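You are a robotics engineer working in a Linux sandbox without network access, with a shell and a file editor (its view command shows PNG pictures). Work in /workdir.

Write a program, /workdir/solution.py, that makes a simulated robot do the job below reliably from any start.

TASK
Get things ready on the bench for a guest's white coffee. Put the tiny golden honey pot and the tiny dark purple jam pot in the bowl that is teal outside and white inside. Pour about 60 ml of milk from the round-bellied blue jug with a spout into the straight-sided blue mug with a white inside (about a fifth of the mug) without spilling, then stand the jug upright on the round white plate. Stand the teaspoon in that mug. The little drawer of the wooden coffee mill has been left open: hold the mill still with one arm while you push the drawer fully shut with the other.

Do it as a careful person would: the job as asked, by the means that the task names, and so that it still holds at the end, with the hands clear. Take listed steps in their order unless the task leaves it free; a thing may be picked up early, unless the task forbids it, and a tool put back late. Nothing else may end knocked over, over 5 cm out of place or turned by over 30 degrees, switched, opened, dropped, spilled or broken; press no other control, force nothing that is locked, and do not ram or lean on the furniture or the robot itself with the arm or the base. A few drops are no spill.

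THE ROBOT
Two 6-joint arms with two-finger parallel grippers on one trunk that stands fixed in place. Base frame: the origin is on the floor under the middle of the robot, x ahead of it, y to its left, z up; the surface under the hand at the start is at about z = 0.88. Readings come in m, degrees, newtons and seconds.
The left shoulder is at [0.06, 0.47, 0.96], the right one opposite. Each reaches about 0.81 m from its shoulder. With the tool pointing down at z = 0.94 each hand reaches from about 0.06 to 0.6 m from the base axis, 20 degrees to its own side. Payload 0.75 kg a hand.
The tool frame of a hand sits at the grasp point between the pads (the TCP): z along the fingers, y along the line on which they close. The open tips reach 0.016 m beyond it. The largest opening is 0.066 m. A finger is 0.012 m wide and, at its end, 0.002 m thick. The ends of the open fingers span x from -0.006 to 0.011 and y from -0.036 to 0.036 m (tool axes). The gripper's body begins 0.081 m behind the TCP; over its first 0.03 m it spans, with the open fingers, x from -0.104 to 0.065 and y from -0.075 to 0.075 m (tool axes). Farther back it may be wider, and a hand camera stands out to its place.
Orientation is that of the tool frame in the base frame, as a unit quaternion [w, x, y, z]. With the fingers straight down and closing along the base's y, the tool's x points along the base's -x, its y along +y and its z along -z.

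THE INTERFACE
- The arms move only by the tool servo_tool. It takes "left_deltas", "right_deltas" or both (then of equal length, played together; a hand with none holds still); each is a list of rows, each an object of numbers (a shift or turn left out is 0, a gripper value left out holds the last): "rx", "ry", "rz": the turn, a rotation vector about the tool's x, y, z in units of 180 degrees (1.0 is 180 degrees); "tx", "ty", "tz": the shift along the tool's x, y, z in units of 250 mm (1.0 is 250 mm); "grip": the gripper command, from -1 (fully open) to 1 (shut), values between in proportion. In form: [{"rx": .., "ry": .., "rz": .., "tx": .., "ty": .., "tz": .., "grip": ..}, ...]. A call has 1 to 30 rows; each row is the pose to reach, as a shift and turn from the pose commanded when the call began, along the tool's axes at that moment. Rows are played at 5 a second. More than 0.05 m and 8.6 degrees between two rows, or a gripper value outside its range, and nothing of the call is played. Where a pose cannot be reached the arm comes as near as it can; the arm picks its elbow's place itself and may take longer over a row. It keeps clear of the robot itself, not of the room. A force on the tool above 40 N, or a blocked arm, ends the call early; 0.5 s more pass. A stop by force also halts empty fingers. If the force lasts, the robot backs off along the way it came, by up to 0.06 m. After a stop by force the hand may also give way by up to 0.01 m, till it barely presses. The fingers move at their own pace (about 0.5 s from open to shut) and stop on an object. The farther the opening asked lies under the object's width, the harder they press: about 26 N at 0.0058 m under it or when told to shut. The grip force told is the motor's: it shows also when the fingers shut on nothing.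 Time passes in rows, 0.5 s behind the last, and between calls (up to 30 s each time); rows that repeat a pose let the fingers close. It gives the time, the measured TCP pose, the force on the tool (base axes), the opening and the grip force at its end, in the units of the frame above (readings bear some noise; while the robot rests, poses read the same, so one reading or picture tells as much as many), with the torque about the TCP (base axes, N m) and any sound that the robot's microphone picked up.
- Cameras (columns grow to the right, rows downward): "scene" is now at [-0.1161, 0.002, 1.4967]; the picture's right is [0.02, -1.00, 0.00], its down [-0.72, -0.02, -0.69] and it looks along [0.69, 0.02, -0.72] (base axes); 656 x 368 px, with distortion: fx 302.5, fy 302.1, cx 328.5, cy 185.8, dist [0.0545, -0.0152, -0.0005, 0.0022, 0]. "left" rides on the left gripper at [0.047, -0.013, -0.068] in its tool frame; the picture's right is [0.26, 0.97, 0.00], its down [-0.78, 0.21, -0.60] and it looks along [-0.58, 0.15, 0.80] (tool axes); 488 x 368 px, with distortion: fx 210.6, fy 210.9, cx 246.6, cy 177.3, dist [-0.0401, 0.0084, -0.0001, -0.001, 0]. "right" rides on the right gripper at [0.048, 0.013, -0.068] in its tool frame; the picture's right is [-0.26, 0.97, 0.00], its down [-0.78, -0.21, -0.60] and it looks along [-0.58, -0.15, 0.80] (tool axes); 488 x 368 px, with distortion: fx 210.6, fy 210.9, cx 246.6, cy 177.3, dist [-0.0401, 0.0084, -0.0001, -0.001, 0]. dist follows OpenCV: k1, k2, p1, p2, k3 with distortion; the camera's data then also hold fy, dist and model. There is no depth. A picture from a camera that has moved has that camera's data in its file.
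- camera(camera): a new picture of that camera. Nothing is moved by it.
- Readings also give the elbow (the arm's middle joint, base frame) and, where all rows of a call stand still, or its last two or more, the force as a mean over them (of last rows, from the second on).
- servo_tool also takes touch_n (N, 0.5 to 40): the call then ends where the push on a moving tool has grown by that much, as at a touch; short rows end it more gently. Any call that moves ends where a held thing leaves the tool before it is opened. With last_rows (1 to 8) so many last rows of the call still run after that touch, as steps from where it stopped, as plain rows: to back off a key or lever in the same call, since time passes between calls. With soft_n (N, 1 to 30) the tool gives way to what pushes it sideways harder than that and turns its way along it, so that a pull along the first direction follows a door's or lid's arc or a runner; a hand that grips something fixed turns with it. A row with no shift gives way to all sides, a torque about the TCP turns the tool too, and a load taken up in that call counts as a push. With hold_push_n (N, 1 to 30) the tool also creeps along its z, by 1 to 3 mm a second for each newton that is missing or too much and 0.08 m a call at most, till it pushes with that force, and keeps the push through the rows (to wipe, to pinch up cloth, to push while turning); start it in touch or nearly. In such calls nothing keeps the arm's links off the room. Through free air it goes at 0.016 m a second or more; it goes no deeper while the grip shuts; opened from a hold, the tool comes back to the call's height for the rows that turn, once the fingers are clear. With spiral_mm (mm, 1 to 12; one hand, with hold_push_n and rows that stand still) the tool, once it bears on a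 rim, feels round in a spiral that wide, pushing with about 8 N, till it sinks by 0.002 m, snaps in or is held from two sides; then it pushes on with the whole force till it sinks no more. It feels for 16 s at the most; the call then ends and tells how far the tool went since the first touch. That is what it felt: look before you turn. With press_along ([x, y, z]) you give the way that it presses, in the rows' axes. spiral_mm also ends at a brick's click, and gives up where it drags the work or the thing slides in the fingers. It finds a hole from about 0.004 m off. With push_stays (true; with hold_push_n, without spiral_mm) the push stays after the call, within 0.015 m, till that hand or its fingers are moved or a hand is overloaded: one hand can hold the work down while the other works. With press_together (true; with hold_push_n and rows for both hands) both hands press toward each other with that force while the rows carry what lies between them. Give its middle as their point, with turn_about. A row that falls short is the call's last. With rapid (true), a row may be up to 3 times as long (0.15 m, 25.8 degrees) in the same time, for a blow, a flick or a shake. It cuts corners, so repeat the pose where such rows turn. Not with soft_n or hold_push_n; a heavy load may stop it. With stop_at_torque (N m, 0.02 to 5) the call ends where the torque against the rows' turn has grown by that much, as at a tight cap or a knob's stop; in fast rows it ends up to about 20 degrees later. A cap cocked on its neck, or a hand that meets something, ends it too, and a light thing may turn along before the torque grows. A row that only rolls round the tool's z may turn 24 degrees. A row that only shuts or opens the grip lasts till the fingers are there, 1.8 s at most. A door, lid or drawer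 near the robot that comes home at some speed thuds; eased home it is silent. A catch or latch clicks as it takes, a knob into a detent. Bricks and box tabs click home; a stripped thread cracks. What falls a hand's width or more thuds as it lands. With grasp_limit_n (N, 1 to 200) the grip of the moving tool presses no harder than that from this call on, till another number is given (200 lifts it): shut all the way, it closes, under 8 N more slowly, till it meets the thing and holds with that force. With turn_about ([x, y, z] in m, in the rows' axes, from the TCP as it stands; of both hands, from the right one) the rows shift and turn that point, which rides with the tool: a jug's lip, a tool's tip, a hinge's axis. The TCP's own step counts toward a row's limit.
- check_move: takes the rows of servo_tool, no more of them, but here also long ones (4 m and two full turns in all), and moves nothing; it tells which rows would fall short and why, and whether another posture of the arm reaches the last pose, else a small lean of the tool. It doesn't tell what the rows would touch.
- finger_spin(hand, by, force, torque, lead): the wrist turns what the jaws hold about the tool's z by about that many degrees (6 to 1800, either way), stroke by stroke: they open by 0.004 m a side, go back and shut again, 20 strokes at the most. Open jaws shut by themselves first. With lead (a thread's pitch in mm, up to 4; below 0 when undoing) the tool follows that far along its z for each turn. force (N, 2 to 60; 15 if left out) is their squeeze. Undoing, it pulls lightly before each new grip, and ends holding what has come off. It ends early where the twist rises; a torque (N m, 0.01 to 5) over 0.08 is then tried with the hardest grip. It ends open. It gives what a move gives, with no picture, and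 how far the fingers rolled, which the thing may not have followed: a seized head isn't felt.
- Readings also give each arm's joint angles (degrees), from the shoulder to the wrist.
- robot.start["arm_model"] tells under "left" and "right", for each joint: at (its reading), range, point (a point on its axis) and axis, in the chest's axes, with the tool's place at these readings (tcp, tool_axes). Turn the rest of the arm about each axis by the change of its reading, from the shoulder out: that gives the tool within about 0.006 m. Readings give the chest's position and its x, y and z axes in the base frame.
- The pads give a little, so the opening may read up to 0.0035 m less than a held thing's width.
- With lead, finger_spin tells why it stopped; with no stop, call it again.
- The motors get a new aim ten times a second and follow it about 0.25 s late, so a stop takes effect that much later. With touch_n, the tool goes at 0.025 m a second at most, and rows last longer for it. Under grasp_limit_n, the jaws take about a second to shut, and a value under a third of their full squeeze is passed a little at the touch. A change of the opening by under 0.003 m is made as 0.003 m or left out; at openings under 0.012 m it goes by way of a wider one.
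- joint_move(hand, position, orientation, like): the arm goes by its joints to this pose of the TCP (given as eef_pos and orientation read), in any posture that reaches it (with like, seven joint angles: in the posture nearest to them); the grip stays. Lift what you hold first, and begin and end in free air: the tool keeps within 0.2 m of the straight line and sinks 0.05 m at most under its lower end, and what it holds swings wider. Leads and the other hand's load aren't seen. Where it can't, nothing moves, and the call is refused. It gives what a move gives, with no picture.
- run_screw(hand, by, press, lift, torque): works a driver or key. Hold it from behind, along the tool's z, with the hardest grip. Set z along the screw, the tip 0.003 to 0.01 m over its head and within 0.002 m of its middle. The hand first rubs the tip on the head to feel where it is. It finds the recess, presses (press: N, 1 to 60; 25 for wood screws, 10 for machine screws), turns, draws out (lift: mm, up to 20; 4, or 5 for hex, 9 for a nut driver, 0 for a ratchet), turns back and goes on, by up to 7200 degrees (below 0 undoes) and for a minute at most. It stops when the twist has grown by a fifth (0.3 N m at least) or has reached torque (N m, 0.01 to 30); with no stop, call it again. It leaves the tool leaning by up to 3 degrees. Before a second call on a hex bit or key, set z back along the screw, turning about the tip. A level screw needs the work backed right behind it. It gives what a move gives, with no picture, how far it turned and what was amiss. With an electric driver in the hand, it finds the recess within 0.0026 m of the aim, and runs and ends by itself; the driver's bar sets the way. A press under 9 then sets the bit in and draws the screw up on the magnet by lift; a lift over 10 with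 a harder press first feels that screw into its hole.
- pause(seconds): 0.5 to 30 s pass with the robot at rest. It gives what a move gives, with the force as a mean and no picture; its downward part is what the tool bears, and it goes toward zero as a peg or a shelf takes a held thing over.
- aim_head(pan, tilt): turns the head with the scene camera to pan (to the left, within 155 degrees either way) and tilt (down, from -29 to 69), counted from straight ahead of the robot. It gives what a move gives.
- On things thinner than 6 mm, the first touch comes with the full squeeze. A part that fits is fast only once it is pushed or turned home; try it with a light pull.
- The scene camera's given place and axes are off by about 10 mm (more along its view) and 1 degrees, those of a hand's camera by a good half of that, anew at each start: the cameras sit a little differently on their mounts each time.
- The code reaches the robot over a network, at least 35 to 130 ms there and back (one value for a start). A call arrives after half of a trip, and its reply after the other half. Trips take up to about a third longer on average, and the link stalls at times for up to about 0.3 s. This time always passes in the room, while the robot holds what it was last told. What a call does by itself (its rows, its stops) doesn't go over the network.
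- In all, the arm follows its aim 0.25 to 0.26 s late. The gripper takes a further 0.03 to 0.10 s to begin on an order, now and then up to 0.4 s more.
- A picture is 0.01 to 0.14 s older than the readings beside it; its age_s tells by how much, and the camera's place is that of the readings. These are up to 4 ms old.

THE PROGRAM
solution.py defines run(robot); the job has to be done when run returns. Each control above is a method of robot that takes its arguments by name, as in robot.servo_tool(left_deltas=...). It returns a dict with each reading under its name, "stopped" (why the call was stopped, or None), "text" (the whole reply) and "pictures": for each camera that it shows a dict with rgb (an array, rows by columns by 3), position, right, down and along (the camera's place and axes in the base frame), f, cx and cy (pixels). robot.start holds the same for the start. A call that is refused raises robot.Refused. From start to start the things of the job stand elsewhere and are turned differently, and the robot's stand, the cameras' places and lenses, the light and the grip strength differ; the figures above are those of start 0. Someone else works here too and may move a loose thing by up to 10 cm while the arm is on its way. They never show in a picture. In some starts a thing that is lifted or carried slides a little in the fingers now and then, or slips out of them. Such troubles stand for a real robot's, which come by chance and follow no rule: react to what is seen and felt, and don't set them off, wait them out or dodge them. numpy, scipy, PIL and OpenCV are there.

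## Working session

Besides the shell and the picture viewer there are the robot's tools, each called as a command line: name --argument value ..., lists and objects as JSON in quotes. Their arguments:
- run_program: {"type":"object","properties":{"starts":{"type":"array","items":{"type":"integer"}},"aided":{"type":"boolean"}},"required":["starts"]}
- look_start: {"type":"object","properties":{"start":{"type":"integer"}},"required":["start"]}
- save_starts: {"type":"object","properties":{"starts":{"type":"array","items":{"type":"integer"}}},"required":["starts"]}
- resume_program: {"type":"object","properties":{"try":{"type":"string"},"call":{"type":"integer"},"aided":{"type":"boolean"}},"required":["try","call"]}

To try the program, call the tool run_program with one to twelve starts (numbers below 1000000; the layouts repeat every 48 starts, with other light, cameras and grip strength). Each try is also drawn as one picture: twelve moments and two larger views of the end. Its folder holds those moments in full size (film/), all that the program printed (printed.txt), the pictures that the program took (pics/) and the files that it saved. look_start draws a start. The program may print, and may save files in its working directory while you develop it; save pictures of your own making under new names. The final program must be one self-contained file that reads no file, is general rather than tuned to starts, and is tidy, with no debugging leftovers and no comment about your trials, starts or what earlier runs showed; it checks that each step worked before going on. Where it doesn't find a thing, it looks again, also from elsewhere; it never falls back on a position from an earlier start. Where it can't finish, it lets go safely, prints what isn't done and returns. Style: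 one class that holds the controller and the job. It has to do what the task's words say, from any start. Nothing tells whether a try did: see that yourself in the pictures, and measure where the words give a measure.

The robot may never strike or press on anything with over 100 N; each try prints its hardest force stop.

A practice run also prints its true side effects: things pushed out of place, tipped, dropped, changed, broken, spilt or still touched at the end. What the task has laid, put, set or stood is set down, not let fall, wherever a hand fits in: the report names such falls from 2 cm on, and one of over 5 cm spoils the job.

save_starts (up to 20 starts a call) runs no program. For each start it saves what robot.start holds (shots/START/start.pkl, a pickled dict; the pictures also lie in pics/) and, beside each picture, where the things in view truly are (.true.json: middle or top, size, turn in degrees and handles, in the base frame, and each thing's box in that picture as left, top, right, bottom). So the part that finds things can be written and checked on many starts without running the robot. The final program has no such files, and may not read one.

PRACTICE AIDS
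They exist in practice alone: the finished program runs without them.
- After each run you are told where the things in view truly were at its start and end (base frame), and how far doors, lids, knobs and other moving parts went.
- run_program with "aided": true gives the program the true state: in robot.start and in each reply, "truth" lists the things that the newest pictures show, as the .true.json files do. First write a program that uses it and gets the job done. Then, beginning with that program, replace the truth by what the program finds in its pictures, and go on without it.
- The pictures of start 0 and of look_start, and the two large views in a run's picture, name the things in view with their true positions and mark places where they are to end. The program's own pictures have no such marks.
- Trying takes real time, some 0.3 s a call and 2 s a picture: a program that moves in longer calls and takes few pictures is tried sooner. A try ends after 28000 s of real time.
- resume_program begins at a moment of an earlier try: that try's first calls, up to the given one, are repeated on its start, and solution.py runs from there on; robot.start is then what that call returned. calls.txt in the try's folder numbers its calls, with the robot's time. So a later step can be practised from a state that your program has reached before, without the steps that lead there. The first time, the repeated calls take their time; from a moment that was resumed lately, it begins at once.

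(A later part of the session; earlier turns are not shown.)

```bash
cd /workdir; ls dev; cat dev/x_slip.py
```

```text
boxcal.py
boxcal2.py
build.py
col0.py
col1.pkl
col1.py
crops.py
dbg.py
ed.py
err.py
fake.py
fing.py
first.pkl
fit1.py
fit2.pkl
fit2.py
fric.py
j1.txt
j2.txt
kin.py
lg.py
m.py
mkres.py
ov_001_left.jpg
ov_002_right.jpg
ov_003_scene.jpg
ov_004_left.jpg
ov_005_right.jpg
ov_006_scene.jpg
ov_007_right.jpg
ov_008_scene.jpg
ov_009_right.jpg
ov_010_scene.jpg
ov_011_left.jpg
ov_012_right.jpg
p1.py
p2.py
poses.pkl
rec.py
replay.py
shapes0.py
sheet.py
sheet0.png
sheet1.png
sheet2.png
sheet3.png
snap.py
sol.py
sp.pkl
sp2.png
sp30.png
spoonviews.pkl
src
src_old_012
src_old_015
src_old_016
src_old_020
t_f.py
t_find.py
t_first.py
t_g.py
t_h.py
t_job.py
t_jug.py
t_level.py
t_level2.py
t_link.py
t_look.py
t_m.py
t_mill.py
t_mill2.py
t_mv.py
t_near.py
t_p.py
t_q3.py
t_q4.py
t_r.py
t_s.py
t_sp.py
t_sp2.py
t_sp3.py
t_x.py
tf.txt
v.png
v1.png
vis.py
x_g.py
x_gather.py
x_handle.py
x_handle2.py
x_mill.py
x_pour.py
x_slip.py
x_sp.py
LEAN,L,ZC=55,22,79
def run(robot):
    J=restored(robot); h="right"
    def show(tag):
        r=J.now; T=[t for t in robot.camera(camera=h).get("truth",[]) if "jug" in t["name"]]
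        own=None
        if T: own=((np.linalg.inv(J.tool(h))@shift(*T[0]["centre"]))[:3,3]*1e3).round(1)
        print(tag,r["time"],r[h+"_eef_pos"][2],r[h+"_width"],r.get("stopped"),'rigid',round(tilt_of(J.tool(h)@own0)/DEG),'est',round(tilt_of(J.pose("jug"))/DEG),T and (T[0]["tilt"],own))
    for k in HANDS: recommand(J,k,[0,0,0,1,1,1])
    J.park("left")
    G=fingertips(0,ZC*MM,np.pi,LEAN*DEG,np.pi)@shift(z=L*MM)
    J.pick(h,"jug",G,Record(opening=OPEN,widths=(0.05,0.0655))); own0=J.own_pose("jug")
    show("picked")
    way,post=J.plan_pour(); print(way/DEG)
    J.travel(h,J.tool_for("jug",J.pouring(*way,10*DEG))); show("there")
    for t in (20,30,40,50):
        J.tip_jug(way,t*DEG,.4); show(t); J.look(h)
    for t in (57,64,70):
        J.tip_jug(way,t*DEG,.4); show(t); J.now=robot.pause(seconds=2.5); J.look(h); show(t)
    J.tip_jug(way,20*DEG,.4); J.look(h); show("back")
```

resume_program --try "021_start138" --call 50 --aided true

```text
start 138: the program ran to its end; ended at 103 s after 49 calls; force stops 0; side effects: milk jug is still touched; milk jug does not stay where it was left; picture: runs/027_start138/film.png
truly, at the start (base frame, m): small honey pot middle [0.355, 0.187, 0.9], turned 73.0 degrees; bowl top [0.486, 0.419, 0.887], turned 179.0 degrees; small jam pot middle [0.467, 0.308, 0.9], turned 94.0 degrees; milk jug middle [0.358, 0.011, 0.93], turned -106.0 degrees; blue mug middle [0.461, -0.13, 0.924], turned 180.0 degrees; plate top [0.46, -0.31, 0.885], turned 0.0 degrees; coffee mill middle [0.591, 0.072, 0.978], turned -152.0 degrees; coffee mill drawer middle [0.558, 0.134, 0.921], slid to 0.06 (shut 0.0, open 0.075); teaspoon middle [0.37, -0.15, 0.887], turned -90.0 degrees; coffee mill crank middle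 [0.538, 0.044, 1.101], turned to 0.0 degrees (shut 0.0, open 360.0); plate middle [0.46, -0.31, 0.891], turned 0.0 degrees; teal breakfast bowl middle [0.486, 0.419, 0.911], turned 179.0 degrees; orange half middle [0.631, 0.238, 0.912], turned 8.0 degrees
truly, at the end (base frame, m): small honey pot middle [0.472, 0.433, 0.908], turned 148.0 degrees; bowl top [0.486, 0.419, 0.887], turned 179.0 degrees; small jam pot middle [0.501, 0.403, 0.91], turned 138.0 degrees; milk jug middle [0.51, -0.197, 0.964], turned -67.0 degrees; blue mug middle [0.452, -0.113, 0.924], turned -172.0 degrees; plate top [0.46, -0.31, 0.885], turned 0.0 degrees; coffee mill middle [0.591, 0.072, 0.978], turned -152.0 degrees; coffee mill drawer middle [0.558, 0.134, 0.921], slid to 0.06 (shut 0.0, open 0.075); teaspoon middle [0.37, -0.15, 0.887], turned -90.0 degrees; mug top [0.471, -0.111, 0.886], turned -172.0 degrees; lettuce leaf middle [0.628, -0.22, 0.894], turned -89.0 degrees; lettuce leaf middle [0.627, -0.128, 0.894], turned -92.0 degrees; plate middle [0.46, -0.31, 0.891], turned 0.0 degrees; tray of washed lettuce middle [0.665, -0.22, 0.892], turned -90.0 degrees; lettuce leaf middle [0.629, -0.313, 0.893], turned -90.0 degrees; lettuce leaf middle [0.702, -0.22, 0.892], turned -85.0 degrees
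truly, parts that move: coffee mill drawer slides from 0 (shut) to 75 (open) mm: 60 at the start, 60 to 60 on the way, 60 at the end; coffee mill crank turns from 0 (shut) to 360 (open) degrees: 0 at the start, 0 to 0 on the way, 0 at the end
picked 71.7 0.9747 0.0595 None rigid 1 est 1 (0, array([-32.9,  -2.4,  -4.2]))
[300.  -8.]
there 76.6 0.9951 0.0595 None rigid 11 est 11 (11, array([-29.9,   0.4,  -1.1]))
20 78.5 1.0094 0.0595 None rigid 20 est 20 (20, array([-29.7,  -0.3,  -2.3]))
30 80.6 1.0124 0.0595 None rigid 30 est 30 (29, array([-31.6,   1. ,  -2.1]))
40 82.6 1.0213 0.0557 None rigid 40 est 40 (6, array([-33.8,   0.2,  20.7]))
50 84.7 1.0143 0.0557 None rigid 51 est 50 (14, array([-32.9,   0.5,  19.1]))
57 86.2 1.0132 0.0557 None rigid 57 est 56 (20, array([-31.7,   0. ,  19.2]))
57 89.3 1.0133 0.0557 None rigid 57 est 56 (20, array([-30.6,   0.6,  19.2]))
64 90.8 1.014 0.0557 None rigid 64 est 64 (27, array([-30.8,   1.4,  18.6]))
64 93.9 1.0145 0.0557 None rigid 64 est 64 (27, array([-34.1,   0.6,  16.9]))
70 95.4 1.0182 0.0557 None rigid 71 est 70 (33, array([-33.1,   1.1,  16.9]))
70 98.5 1.0187 0.0557 None rigid 71 est 70 (33, array([-33.4,   1.2,  17.7]))
back 103.2 0.9988 0.0557 None rigid 22 est 22 (16, array([-34.6,  -0.9,  23.7]))
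```

View /workdir/runs/027_start138/film.png

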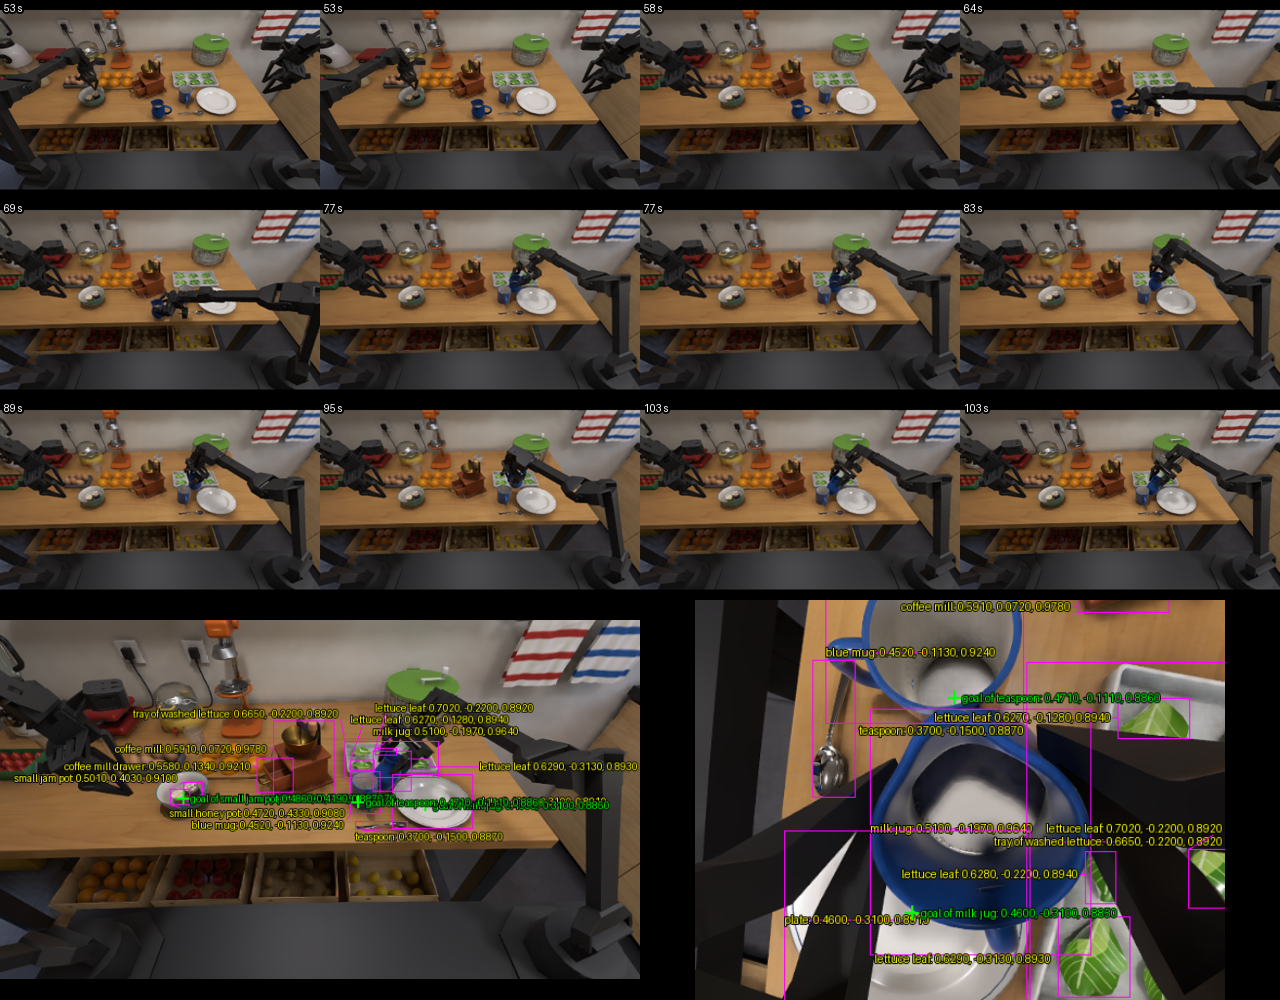

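```bash
cd /workdir/dev; wc src/*; cat src/a_head.py src/b_state.py
```

```text
  213  1420  9577 src/a_head.py
  132   737  6171 src/b_state.py
  471  3215 28032 src/c_vision.py
  298  2007 17539 src/d_motion.py
  187  1077 10050 src/e_handling.py
  439  2763 25700 src/f_job.py
 1740 11219 97069 total
"""Get the bench ready for a guest's white coffee with a two-armed robot.

Every thing of the job is a small 3-D model. Its outline is fitted to the pictures, and one
Kalman filter holds the things' poses together with the errors of the cameras and the arms.
Grasps and paths are chosen by inverse kinematics and a clearance check on those models.
Lengths are in metres and angles in radians unless a name or a comment says otherwise.
"""
from itertools import product
from types import SimpleNamespace as Record

import cv2
import numpy as np
from scipy.sparse.csgraph import dijkstra
from scipy.spatial.transform import Rotation

MM = 0.001
DEG = np.pi / 180
BENCH = 0.88
HANDS = ("left", "right")

# The arms. Joint angles are kept in the right arm's sense of turning.
SHOULDER = {"left": np.array([0.06, 0.47, 0.96]), "right": np.array([0.06, -0.47, 0.96])}
SENSE = {"left": np.array([-1, 1, 1, -1, 1, -1]), "right": np.ones(6)}
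UPPER_ARM, ELBOW_SET, FOREARM, HAND = 0.30585, 11.23 * DEG, 0.3, 0.2
JOINT_LOW = np.array([-170, -100, 18, -168, 12, -171]) * DEG
JOINT_HIGH = np.array([170, 67, 172, 168, 123, 171]) * DEG
OPEN = 0.066
TIP = np.array([0.0025, 0.0, 0.016])

# Balls (x, y, z, radius in mm, tool frame) that cover a finger from its pad, and the hand;
# radii of balls along the forearm from the elbow, and along the upper arm.
FINGER_BALLS = np.array([[2.5, 1, 11, 5], [2.5, 3, 1, 7], [2, 6, -14, 10], [2, 10, -34, 15],
                         [0, 13, -60, 22]]) * MM
HAND_BALLS = np.array([[0, y, -103, 27] for y in (-52, -26, 0, 26, 52)]
                      + [[47, 0, -76, 26], [42, 0, -102, 24], [-82, 0, -108, 30], [-45, 0, -110, 22],
                         [0, 0, -140, 38], [0, 0, -172, 36], [0, 0, -200, 42]]) * MM
LINK_RADII = np.array([60, 50, 40, 32, 32, 38, 35, 35, 40, 55]) * MM

# Outer radius over height (mm) of the round things.
JUG_WALL = [(25, 0), (30, 8), (33.4, 20), (36.7, 33), (36.5, 46), (33.2, 60), (30.6, 70),
            (28.8, 80), (29.6, 90), (30.6, 100)]
JUG_LIP, JUG_LOOP = np.array([[-0.039, 0.0, 0.1], [0.048, 0.0, 0.05]])
MUG_RADIUS, MUG_FLOOR, MUG_RIM = 0.0333, 0.006, 0.088
HOPPER_RADIUS, HOPPER_RIM = 0.053, 0.165
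MILL_CORNER, MILL_LID, DRAWER_FRONT, DRAWER_TRAVEL = 0.084, 0.104, 0.063, 0.076
BOWL_FLOOR, PLATE_FLOOR = 0.009, 0.005
SPOON_TIP = np.array([0.0227, 0.0, 0.0104])
MILK_ML = 60
REST_TILT = 36 * DEG
ROOM = 0.014


def ramp(x, zero, one):
    return np.clip((x - zero) / (one - zero), 0, 1)


def shift(x=0.0, y=0.0, z=0.0):
    """Pose (or array of poses) that only shifts."""
    x, y, z = np.broadcast_arrays(x, y, z)
    pose = np.tile(np.eye(4), x.shape + (1, 1))
    pose[..., 0, 3], pose[..., 1, 3], pose[..., 2, 3] = x, y, z
    return pose


def turn(axis, angle):
    """Pose (or array of poses) that only turns, about "x", "y" or "z"."""
    i, j = {"x": (1, 2), "y": (2, 0), "z": (0, 1)}[axis]
    pose = np.tile(np.eye(4), np.shape(angle) + (1, 1))
    pose[..., i, i] = pose[..., j, j] = np.cos(angle)
    pose[..., j, i] = np.sin(angle)
    pose[..., i, j] = -np.sin(angle)
    return pose


def nudge(vector):
    """Pose from a shift and a rotation vector."""
    pose = np.eye(4)
    pose[:3, :3] = cv2.Rodrigues(np.array(vector[3:6], float))[0]
    pose[:3, 3] = vector[:3]
    return pose


def pointing(heading, lean, roll=0.0):
    """Tool that leans from straight down toward a heading; it closes level at roll 0 and pi."""
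    return turn("z", heading) @ turn("y", np.pi - np.asarray(lean)) @ turn("z", roll)


def fingertips(x, z, heading, lean, roll):
    """Tool that points so, with the middle of its fingertips at x and z."""
    return shift(x, 0.0, z) @ pointing(heading, lean, roll) @ shift(*-TIP)


def moved(pose, points):
    return points @ np.swapaxes(pose[..., :3, :3], -1, -2) + pose[..., None, :3, 3]


def heading_of(pose):
    return np.arctan2(pose[..., 1, 0] - pose[..., 0, 1], pose[..., 0, 0] + pose[..., 1, 1])


def apart(a, b):
    """Distance and angle between poses."""
    cosine = (np.einsum("...ij,...ij->...", a[..., :3, :3], b[..., :3, :3]) - 1) / 2
    return np.linalg.norm(a[..., :3, 3] - b[..., :3, 3], axis=-1), np.arccos(np.clip(cosine, -1, 1))


def tilt_of(pose):
    return np.arccos(np.clip(pose[2, 2], -1, 1))


def grid(*axes):
    """All combinations of the axes' values, as one flat array for each axis."""
    return np.array(list(product(*axes)), float).T


def ring(radius, z, count=32):
    angle = np.arange(count) * 2 * np.pi / count
    return np.c_[radius * np.cos(angle), radius * np.sin(angle), np.full(count, z)]


def lathe(colour, rings):
    return [(colour, np.r_[low, high]) for low, high in zip(rings, rings[1:])]


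def block(colour, xs, ys, zs):
    return [(colour, np.array(list(product(xs, ys, zs)), float))]


def tube(colour, path, radius):
    ball = np.r_[ring(0.7, -0.7, 8), ring(1, 0, 8), ring(0.7, 0.7, 8), [[0, 0, 1], [0, 0, -1]]]
    return lathe(colour, [ball * radius + point for point in path])


def thing_models():
    """The things of the job, in mm, with their feet at z = 0.

    pieces: convex, coloured point sets in drawing order ("any" hides and has no colour).
    solids: upright rounded boxes (x, y, half x, half y, rounding, bottom, top, wall if hollow).
    balls: balls (x, y, z, radius) that cover the thing while it is carried.
    blob: colour, height and radius of the patch by which the thing is first spotted.
    turns: how many headings to try; a handle, the spoon's bowl and the crank point along x.
    """
    def rings(wall):
        return [ring(*point) for point in wall]

    def pot(colour):
        return Record(
            pieces=lathe(colour, rings([(18.1, 1), (19.6, 32)]))
            + lathe("any", rings([(20.5, 32), (20.5, 40.5)])) + [("white", ring(19.3, 41))],
            solids=[(0, 0, 0, 0, 21, 0, 41)], balls=[(0, 0, 14, 23), (0, 0, 28, 23)],
            blob=("white", 41, 19), turns=1)

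    jug = rings(JUG_WALL)
    for points in jug:
        side = np.arctan2(points[:, 1], -points[:, 0])
        points[:, 0] -= 8.5 * np.exp(-(side / 0.33) ** 2) * ramp(points[:, 2], 70, 100) ** 2
    jug_handle = [(26, 0, 87), (52, 0, 89), (68, 0, 79), (71.4, 0, 62), (59.4, 0, 41.5), (35.5, 0, 24)]
    mug_handle = [(38, 0, 73), (60, 0, 72), (68.3, 0, 64), (69, 0, 36.5), (61, 0, 25), (40, 0, 18)]
    drawer_handle = [(-20, -60, 50), (-20, -80, 50), (-13, -88, 50), (13, -88, 50), (20, -80, 50),
                     (20, -60, 50)]
    models = {
        "plate": Record(
            pieces=[("white", ring(110.2, 18, 48))],
            solids=[(0, 0, 0, 0, 110, 0, 22)], blob=("white", 18, 110), turns=1),
        "bowl": Record(
            pieces=lathe("teal", rings([(30, 0), (49, 12), (59, 28), (66.7, 45), (72, 62)]))
            + [("white", ring(69.5, 62))],
            solids=[(0, 0, 0, 0, 73, 40, 63, 11), (0, 0, 0, 0, 66, 22, 40, 15), (0, 0, 0, 0, 55, 0, 22, 13)],
            blob=("white", 62, 70), turns=1),
        "mug": Record(
            pieces=tube("blue", mug_handle, (4.6, 5.5, 4.6))
            + lathe("blue", rings([(34, 0), (37.6, 6), (38.6, 87.5)])) + [("white", ring(35.2, 87.5))],
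            solids=[(0, 0, 0, 0, 39, 0, 88, 4), (55, 0, 15, 0, 6, 14, 78)],
            blob=("white", 88, 35), turns=24),
        "jug": Record(
            pieces=tube("blue", jug_handle, (3.8, 6.5, 3.8)) + lathe("blue", jug)
            + [("any", ring(25, 100))],
            solids=[(0, 0, 0, 0, 37, 0, 64), (-4, 0, 4, 0, 31, 64, 100), (50, 0, 19, 0, 7, 20, 94)],
            balls=[(0, 0, 21, 33), (0, 0, 40, 37), (0, 0, 62, 32), (0, 0, 85, 33), (56, 0, 74, 21), (50, 0, 44, 20)],
            blob=("blue", 55, 45), turns=24),
        "mill": Record(
            pieces=block("wood", (-74, 74), (-74, 74), (0, 10))
            + block("wood", (-59.3, 59.3), (-59.3, 59.3), (10, 99))
            + block("wood", (-66.5, 66.5), (-66.5, 66.5), (99, 108.3))
            + lathe("any", rings([(16, 112), (42.7, 129), (53.5, 165)])) + [("gold", ring(53.5, 165))]
            + tube("any", [(0, 60, 110), (0, 60, 180), (0, 0, 188), (0, 0, 198), (85, 0, 198)], 7)
            + tube("any", [(85, 0, 210), (85, 0, 238)], 13),
            solids=[(0, 0, 75, 75, 0, 0, 11), (0, 0, 60, 60, 0, 0, 99), (0, 0, 67, 67, 0, 99, 109),
                    (0, 60, 0, 0, 7, 109, 190), (0, 30, 0, 30, 7, 178, 194), (0, 0, 0, 0, 9, 109, 206),
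                    (42, 0, 42, 0, 8, 191, 205), (85, 0, 0, 0, 14, 200, 255),
                    (0, 0, 0, 0, 54, 150, 165, 4), (0, 0, 0, 0, 49, 125, 150, 5)],
            blob=("wood", 60, 80), turns=24),
        "drawer": Record(
            pieces=block("wood", (-43.9, 43.9), (-57.5, 0), (21.7, 72.3))
            + tube("any", drawer_handle, 4),
            solids=[(0, -29, 44, 29, 0, 21, 73), (0, -75, 21, 14, 4, 45, 55)], blob=None, turns=1),
        "honey": pot("gold"),
        "jam": pot("purple"),
        "spoon": Record(
            pieces=[("steel", np.array([[-116.4, -4.4, 3], [-116.4, 4.4, 3], [-22, -2.1, 13], [-22, 2.1, 13]])),
                    ("steel", ring(1, 10.4) * (22.7, 14, 1))],
            solids=[(-46, 0, 58, 0, 13, 0, 14)],
            balls=[(7, 0, 8, 16), (-8, 0, 8, 15)] + [(x, 0, 8, 8) for x in range(-30, -115, -14)],
            blob=("steel", 10, 16), turns=48),
    }
    for name, model in models.items():
        model.sure = 0.3
        model.pieces = [(colour, points * MM) for colour, points in model.pieces]
        model.solids = np.array([(solid + (0,))[:8] for solid in model.solids]) * MM
        model.balls = np.array(getattr(model, "balls", [])) * MM
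    return models


class CoffeeJob:
    """The controller and the job."""

    def __init__(self, robot):
        self.robot = robot
        self.now = robot.start
        self.random = np.random.default_rng(0)
        self.things = thing_models()
        self.clutter = None
        self.bench_front = np.inf
        self.bench_colour = {}
        self.mount = {}
        self.last_view = {}
        self.uncalibrated = set(HANDS)
        self.doubted = set()
        self.troubled = False
        self.command = {}
        self.opening = {hand: OPEN for hand in HANDS}
        self.least_width = {}
        self.rising = {hand: np.ones(6, bool) for hand in HANDS}
        self.trim = {hand: np.zeros((2, 6)) for hand in HANDS}
        self.stretched = 43 * DEG
        self.poured = Record(ml=0.0, tilt=45 * DEG)

        def spread(shift_mm, turn_deg):
            return np.r_[np.broadcast_to(shift_mm, 3) * MM, np.broadcast_to(turn_deg, 3) * DEG]

        blocks = {"scene": spread((6, 6, 12), 0.8)}
        for hand in HANDS:
            blocks[hand] = spread((4.5, 4.5, 7), 0.5)
            blocks[hand + " base"] = spread(2.5, 0.5)
            blocks[hand + " joints"] = np.array([0.8, 0.7, 0.8, 2.5, 1.8, 1.5]) * DEG
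        for name, thing in self.things.items():
            blocks[name] = spread(1, 1)
            thing.pose, thing.holder = None, None
        self.slot = {name: np.arange(6 * i, 6 * i + 6) for i, name in enumerate(blocks)}
        self.state = np.zeros(6 * len(blocks))
        self.covariance = np.diag(np.concatenate(list(blocks.values())) ** 2)

    # ------------------------------------------------------------------ kinematics and state

    def joints(self, hand):
        return np.delete(self.now[hand + "_joint angles"], 2) * DEG * SENSE[hand]

    def width(self, hand):
        return self.now[hand + "_width"]

    @staticmethod
    def links(base, q):
        """Elbow frame and tool pose of an arm that stands on a base pose."""
        elbow = base @ turn("z", q[..., 0]) @ turn("y", q[..., 1] + ELBOW_SET) @ shift(z=UPPER_ARM)
        elbow = elbow @ turn("y", q[..., 2] - ELBOW_SET)
        wrist = elbow @ shift(z=FOREARM) @ turn("z", q[..., 3]) @ turn("y", q[..., 4])
        return elbow, wrist @ turn("z", q[..., 5]) @ shift(z=HAND)

    def read_tool(self, hand, q):
        """Tool pose as the robot itself reckons it."""
        return self.links(shift(*SHOULDER[hand]), q)[1]

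    def base(self, hand):
        return shift(*SHOULDER[hand]) @ nudge(self.state[self.slot[hand + " base"]])

    def tool(self, hand, q=None):
        """True tool pose at the joint readings q, by the calibration so far."""
        q = self.joints(hand) if q is None else q
        return self.links(self.base(hand), q + self.state[self.slot[hand + " joints"]])[1]

    def solve(self, hand, poses):
        """Joint readings that give true tool poses; NaN where the arm doesn't reach."""
        local = np.linalg.inv(self.base(hand)) @ poses
        x, y, z = np.moveaxis((local @ shift(z=-HAND))[..., :3, 3], -1, 0)
        square = x * x + y * y + z * z
        bend = np.arccos(np.clip((square - UPPER_ARM ** 2 - FOREARM ** 2) / (2 * UPPER_ARM * FOREARM), -1, 1))
        lift = np.arctan2(np.hypot(x, y), z) - np.arctan2(FOREARM * np.sin(bend), UPPER_ARM + FOREARM * np.cos(bend))
        waist = np.arctan2(y, x)
        wrist = turn("y", -lift - bend) @ turn("z", -waist) @ local
        q = np.stack([waist, lift - ELBOW_SET, bend + ELBOW_SET,
                      np.arctan2(wrist[..., 1, 2], wrist[..., 0, 2]),
                      np.arccos(np.clip(wrist[..., 2, 2], -1, 1)),
                      np.arctan2(wrist[..., 2, 1], -wrist[..., 2, 0])], -1)
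        q = q - self.state[self.slot[hand + " joints"]]
        return np.where(((q > JOINT_LOW) & (q < JOINT_HIGH)).all(-1, keepdims=True), q, np.nan)

    def known(self):
        return [name for name, thing in self.things.items()
                if thing.pose is not None and self.things.get(thing.holder, thing).pose is not None]

    def own_pose(self, name):
        """A thing's pose in the frame of what holds it: the room, a hand or another thing."""
        return self.things[name].pose @ nudge(self.state[self.slot[name]])

    def frame(self, holder):
        return np.eye(4) if holder is None else self.tool(holder) if holder in HANDS else self.pose(holder)

    def pose(self, name):
        return self.frame(self.things[name].holder) @ self.own_pose(name)

    def held(self, hand):
        return next((name for name in self.known() if self.things[name].holder == hand), None)

    def assume(self, name, pose, shift_mm, turn_deg, holder=None):
        """Start a thing's estimate anew, with these spreads along and about its own axes."""
        self.things[name].pose, self.things[name].holder = pose, holder
        slot = self.slot[name]
        self.state[slot] = self.covariance[slot] = self.covariance[:, slot] = 0
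        self.loosen(name, shift_mm, turn_deg)

    def forget(self, name):
        self.things[name].pose = self.things[name].holder = None

    def loosen(self, name, shift_mm, turn_deg):
        spread = np.r_[np.broadcast_to(shift_mm, 3) * MM, np.broadcast_to(turn_deg, 3) * DEG]
        self.covariance[self.slot[name], self.slot[name]] += spread ** 2 + 1e-12

    def sensitivity(self, pose_of, names):
        """How a pose shifts and turns in the room with the named blocks of the state."""
        back = np.linalg.inv(pose_of())
        result = np.zeros((6, len(self.state)))
        for i in np.concatenate([self.slot[name] for name in names]):
            self.state[i] += 1e-6
            step = pose_of() @ back
            self.state[i] -= 1e-6
            result[:, i] = np.r_[step[:3, 3], step[2, 1], step[0, 2], step[1, 0]] / 1e-6
        return result

    def blocks_of(self, name):
        """The blocks of the state on which the pose of a camera or a thing depends."""
        holder = name if name in HANDS else self.things[name].holder if name in self.things else None
        if holder in HANDS:
            return [name, holder + " base", holder + " joints"]
        return [name] if holder is None else [name, holder]
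```

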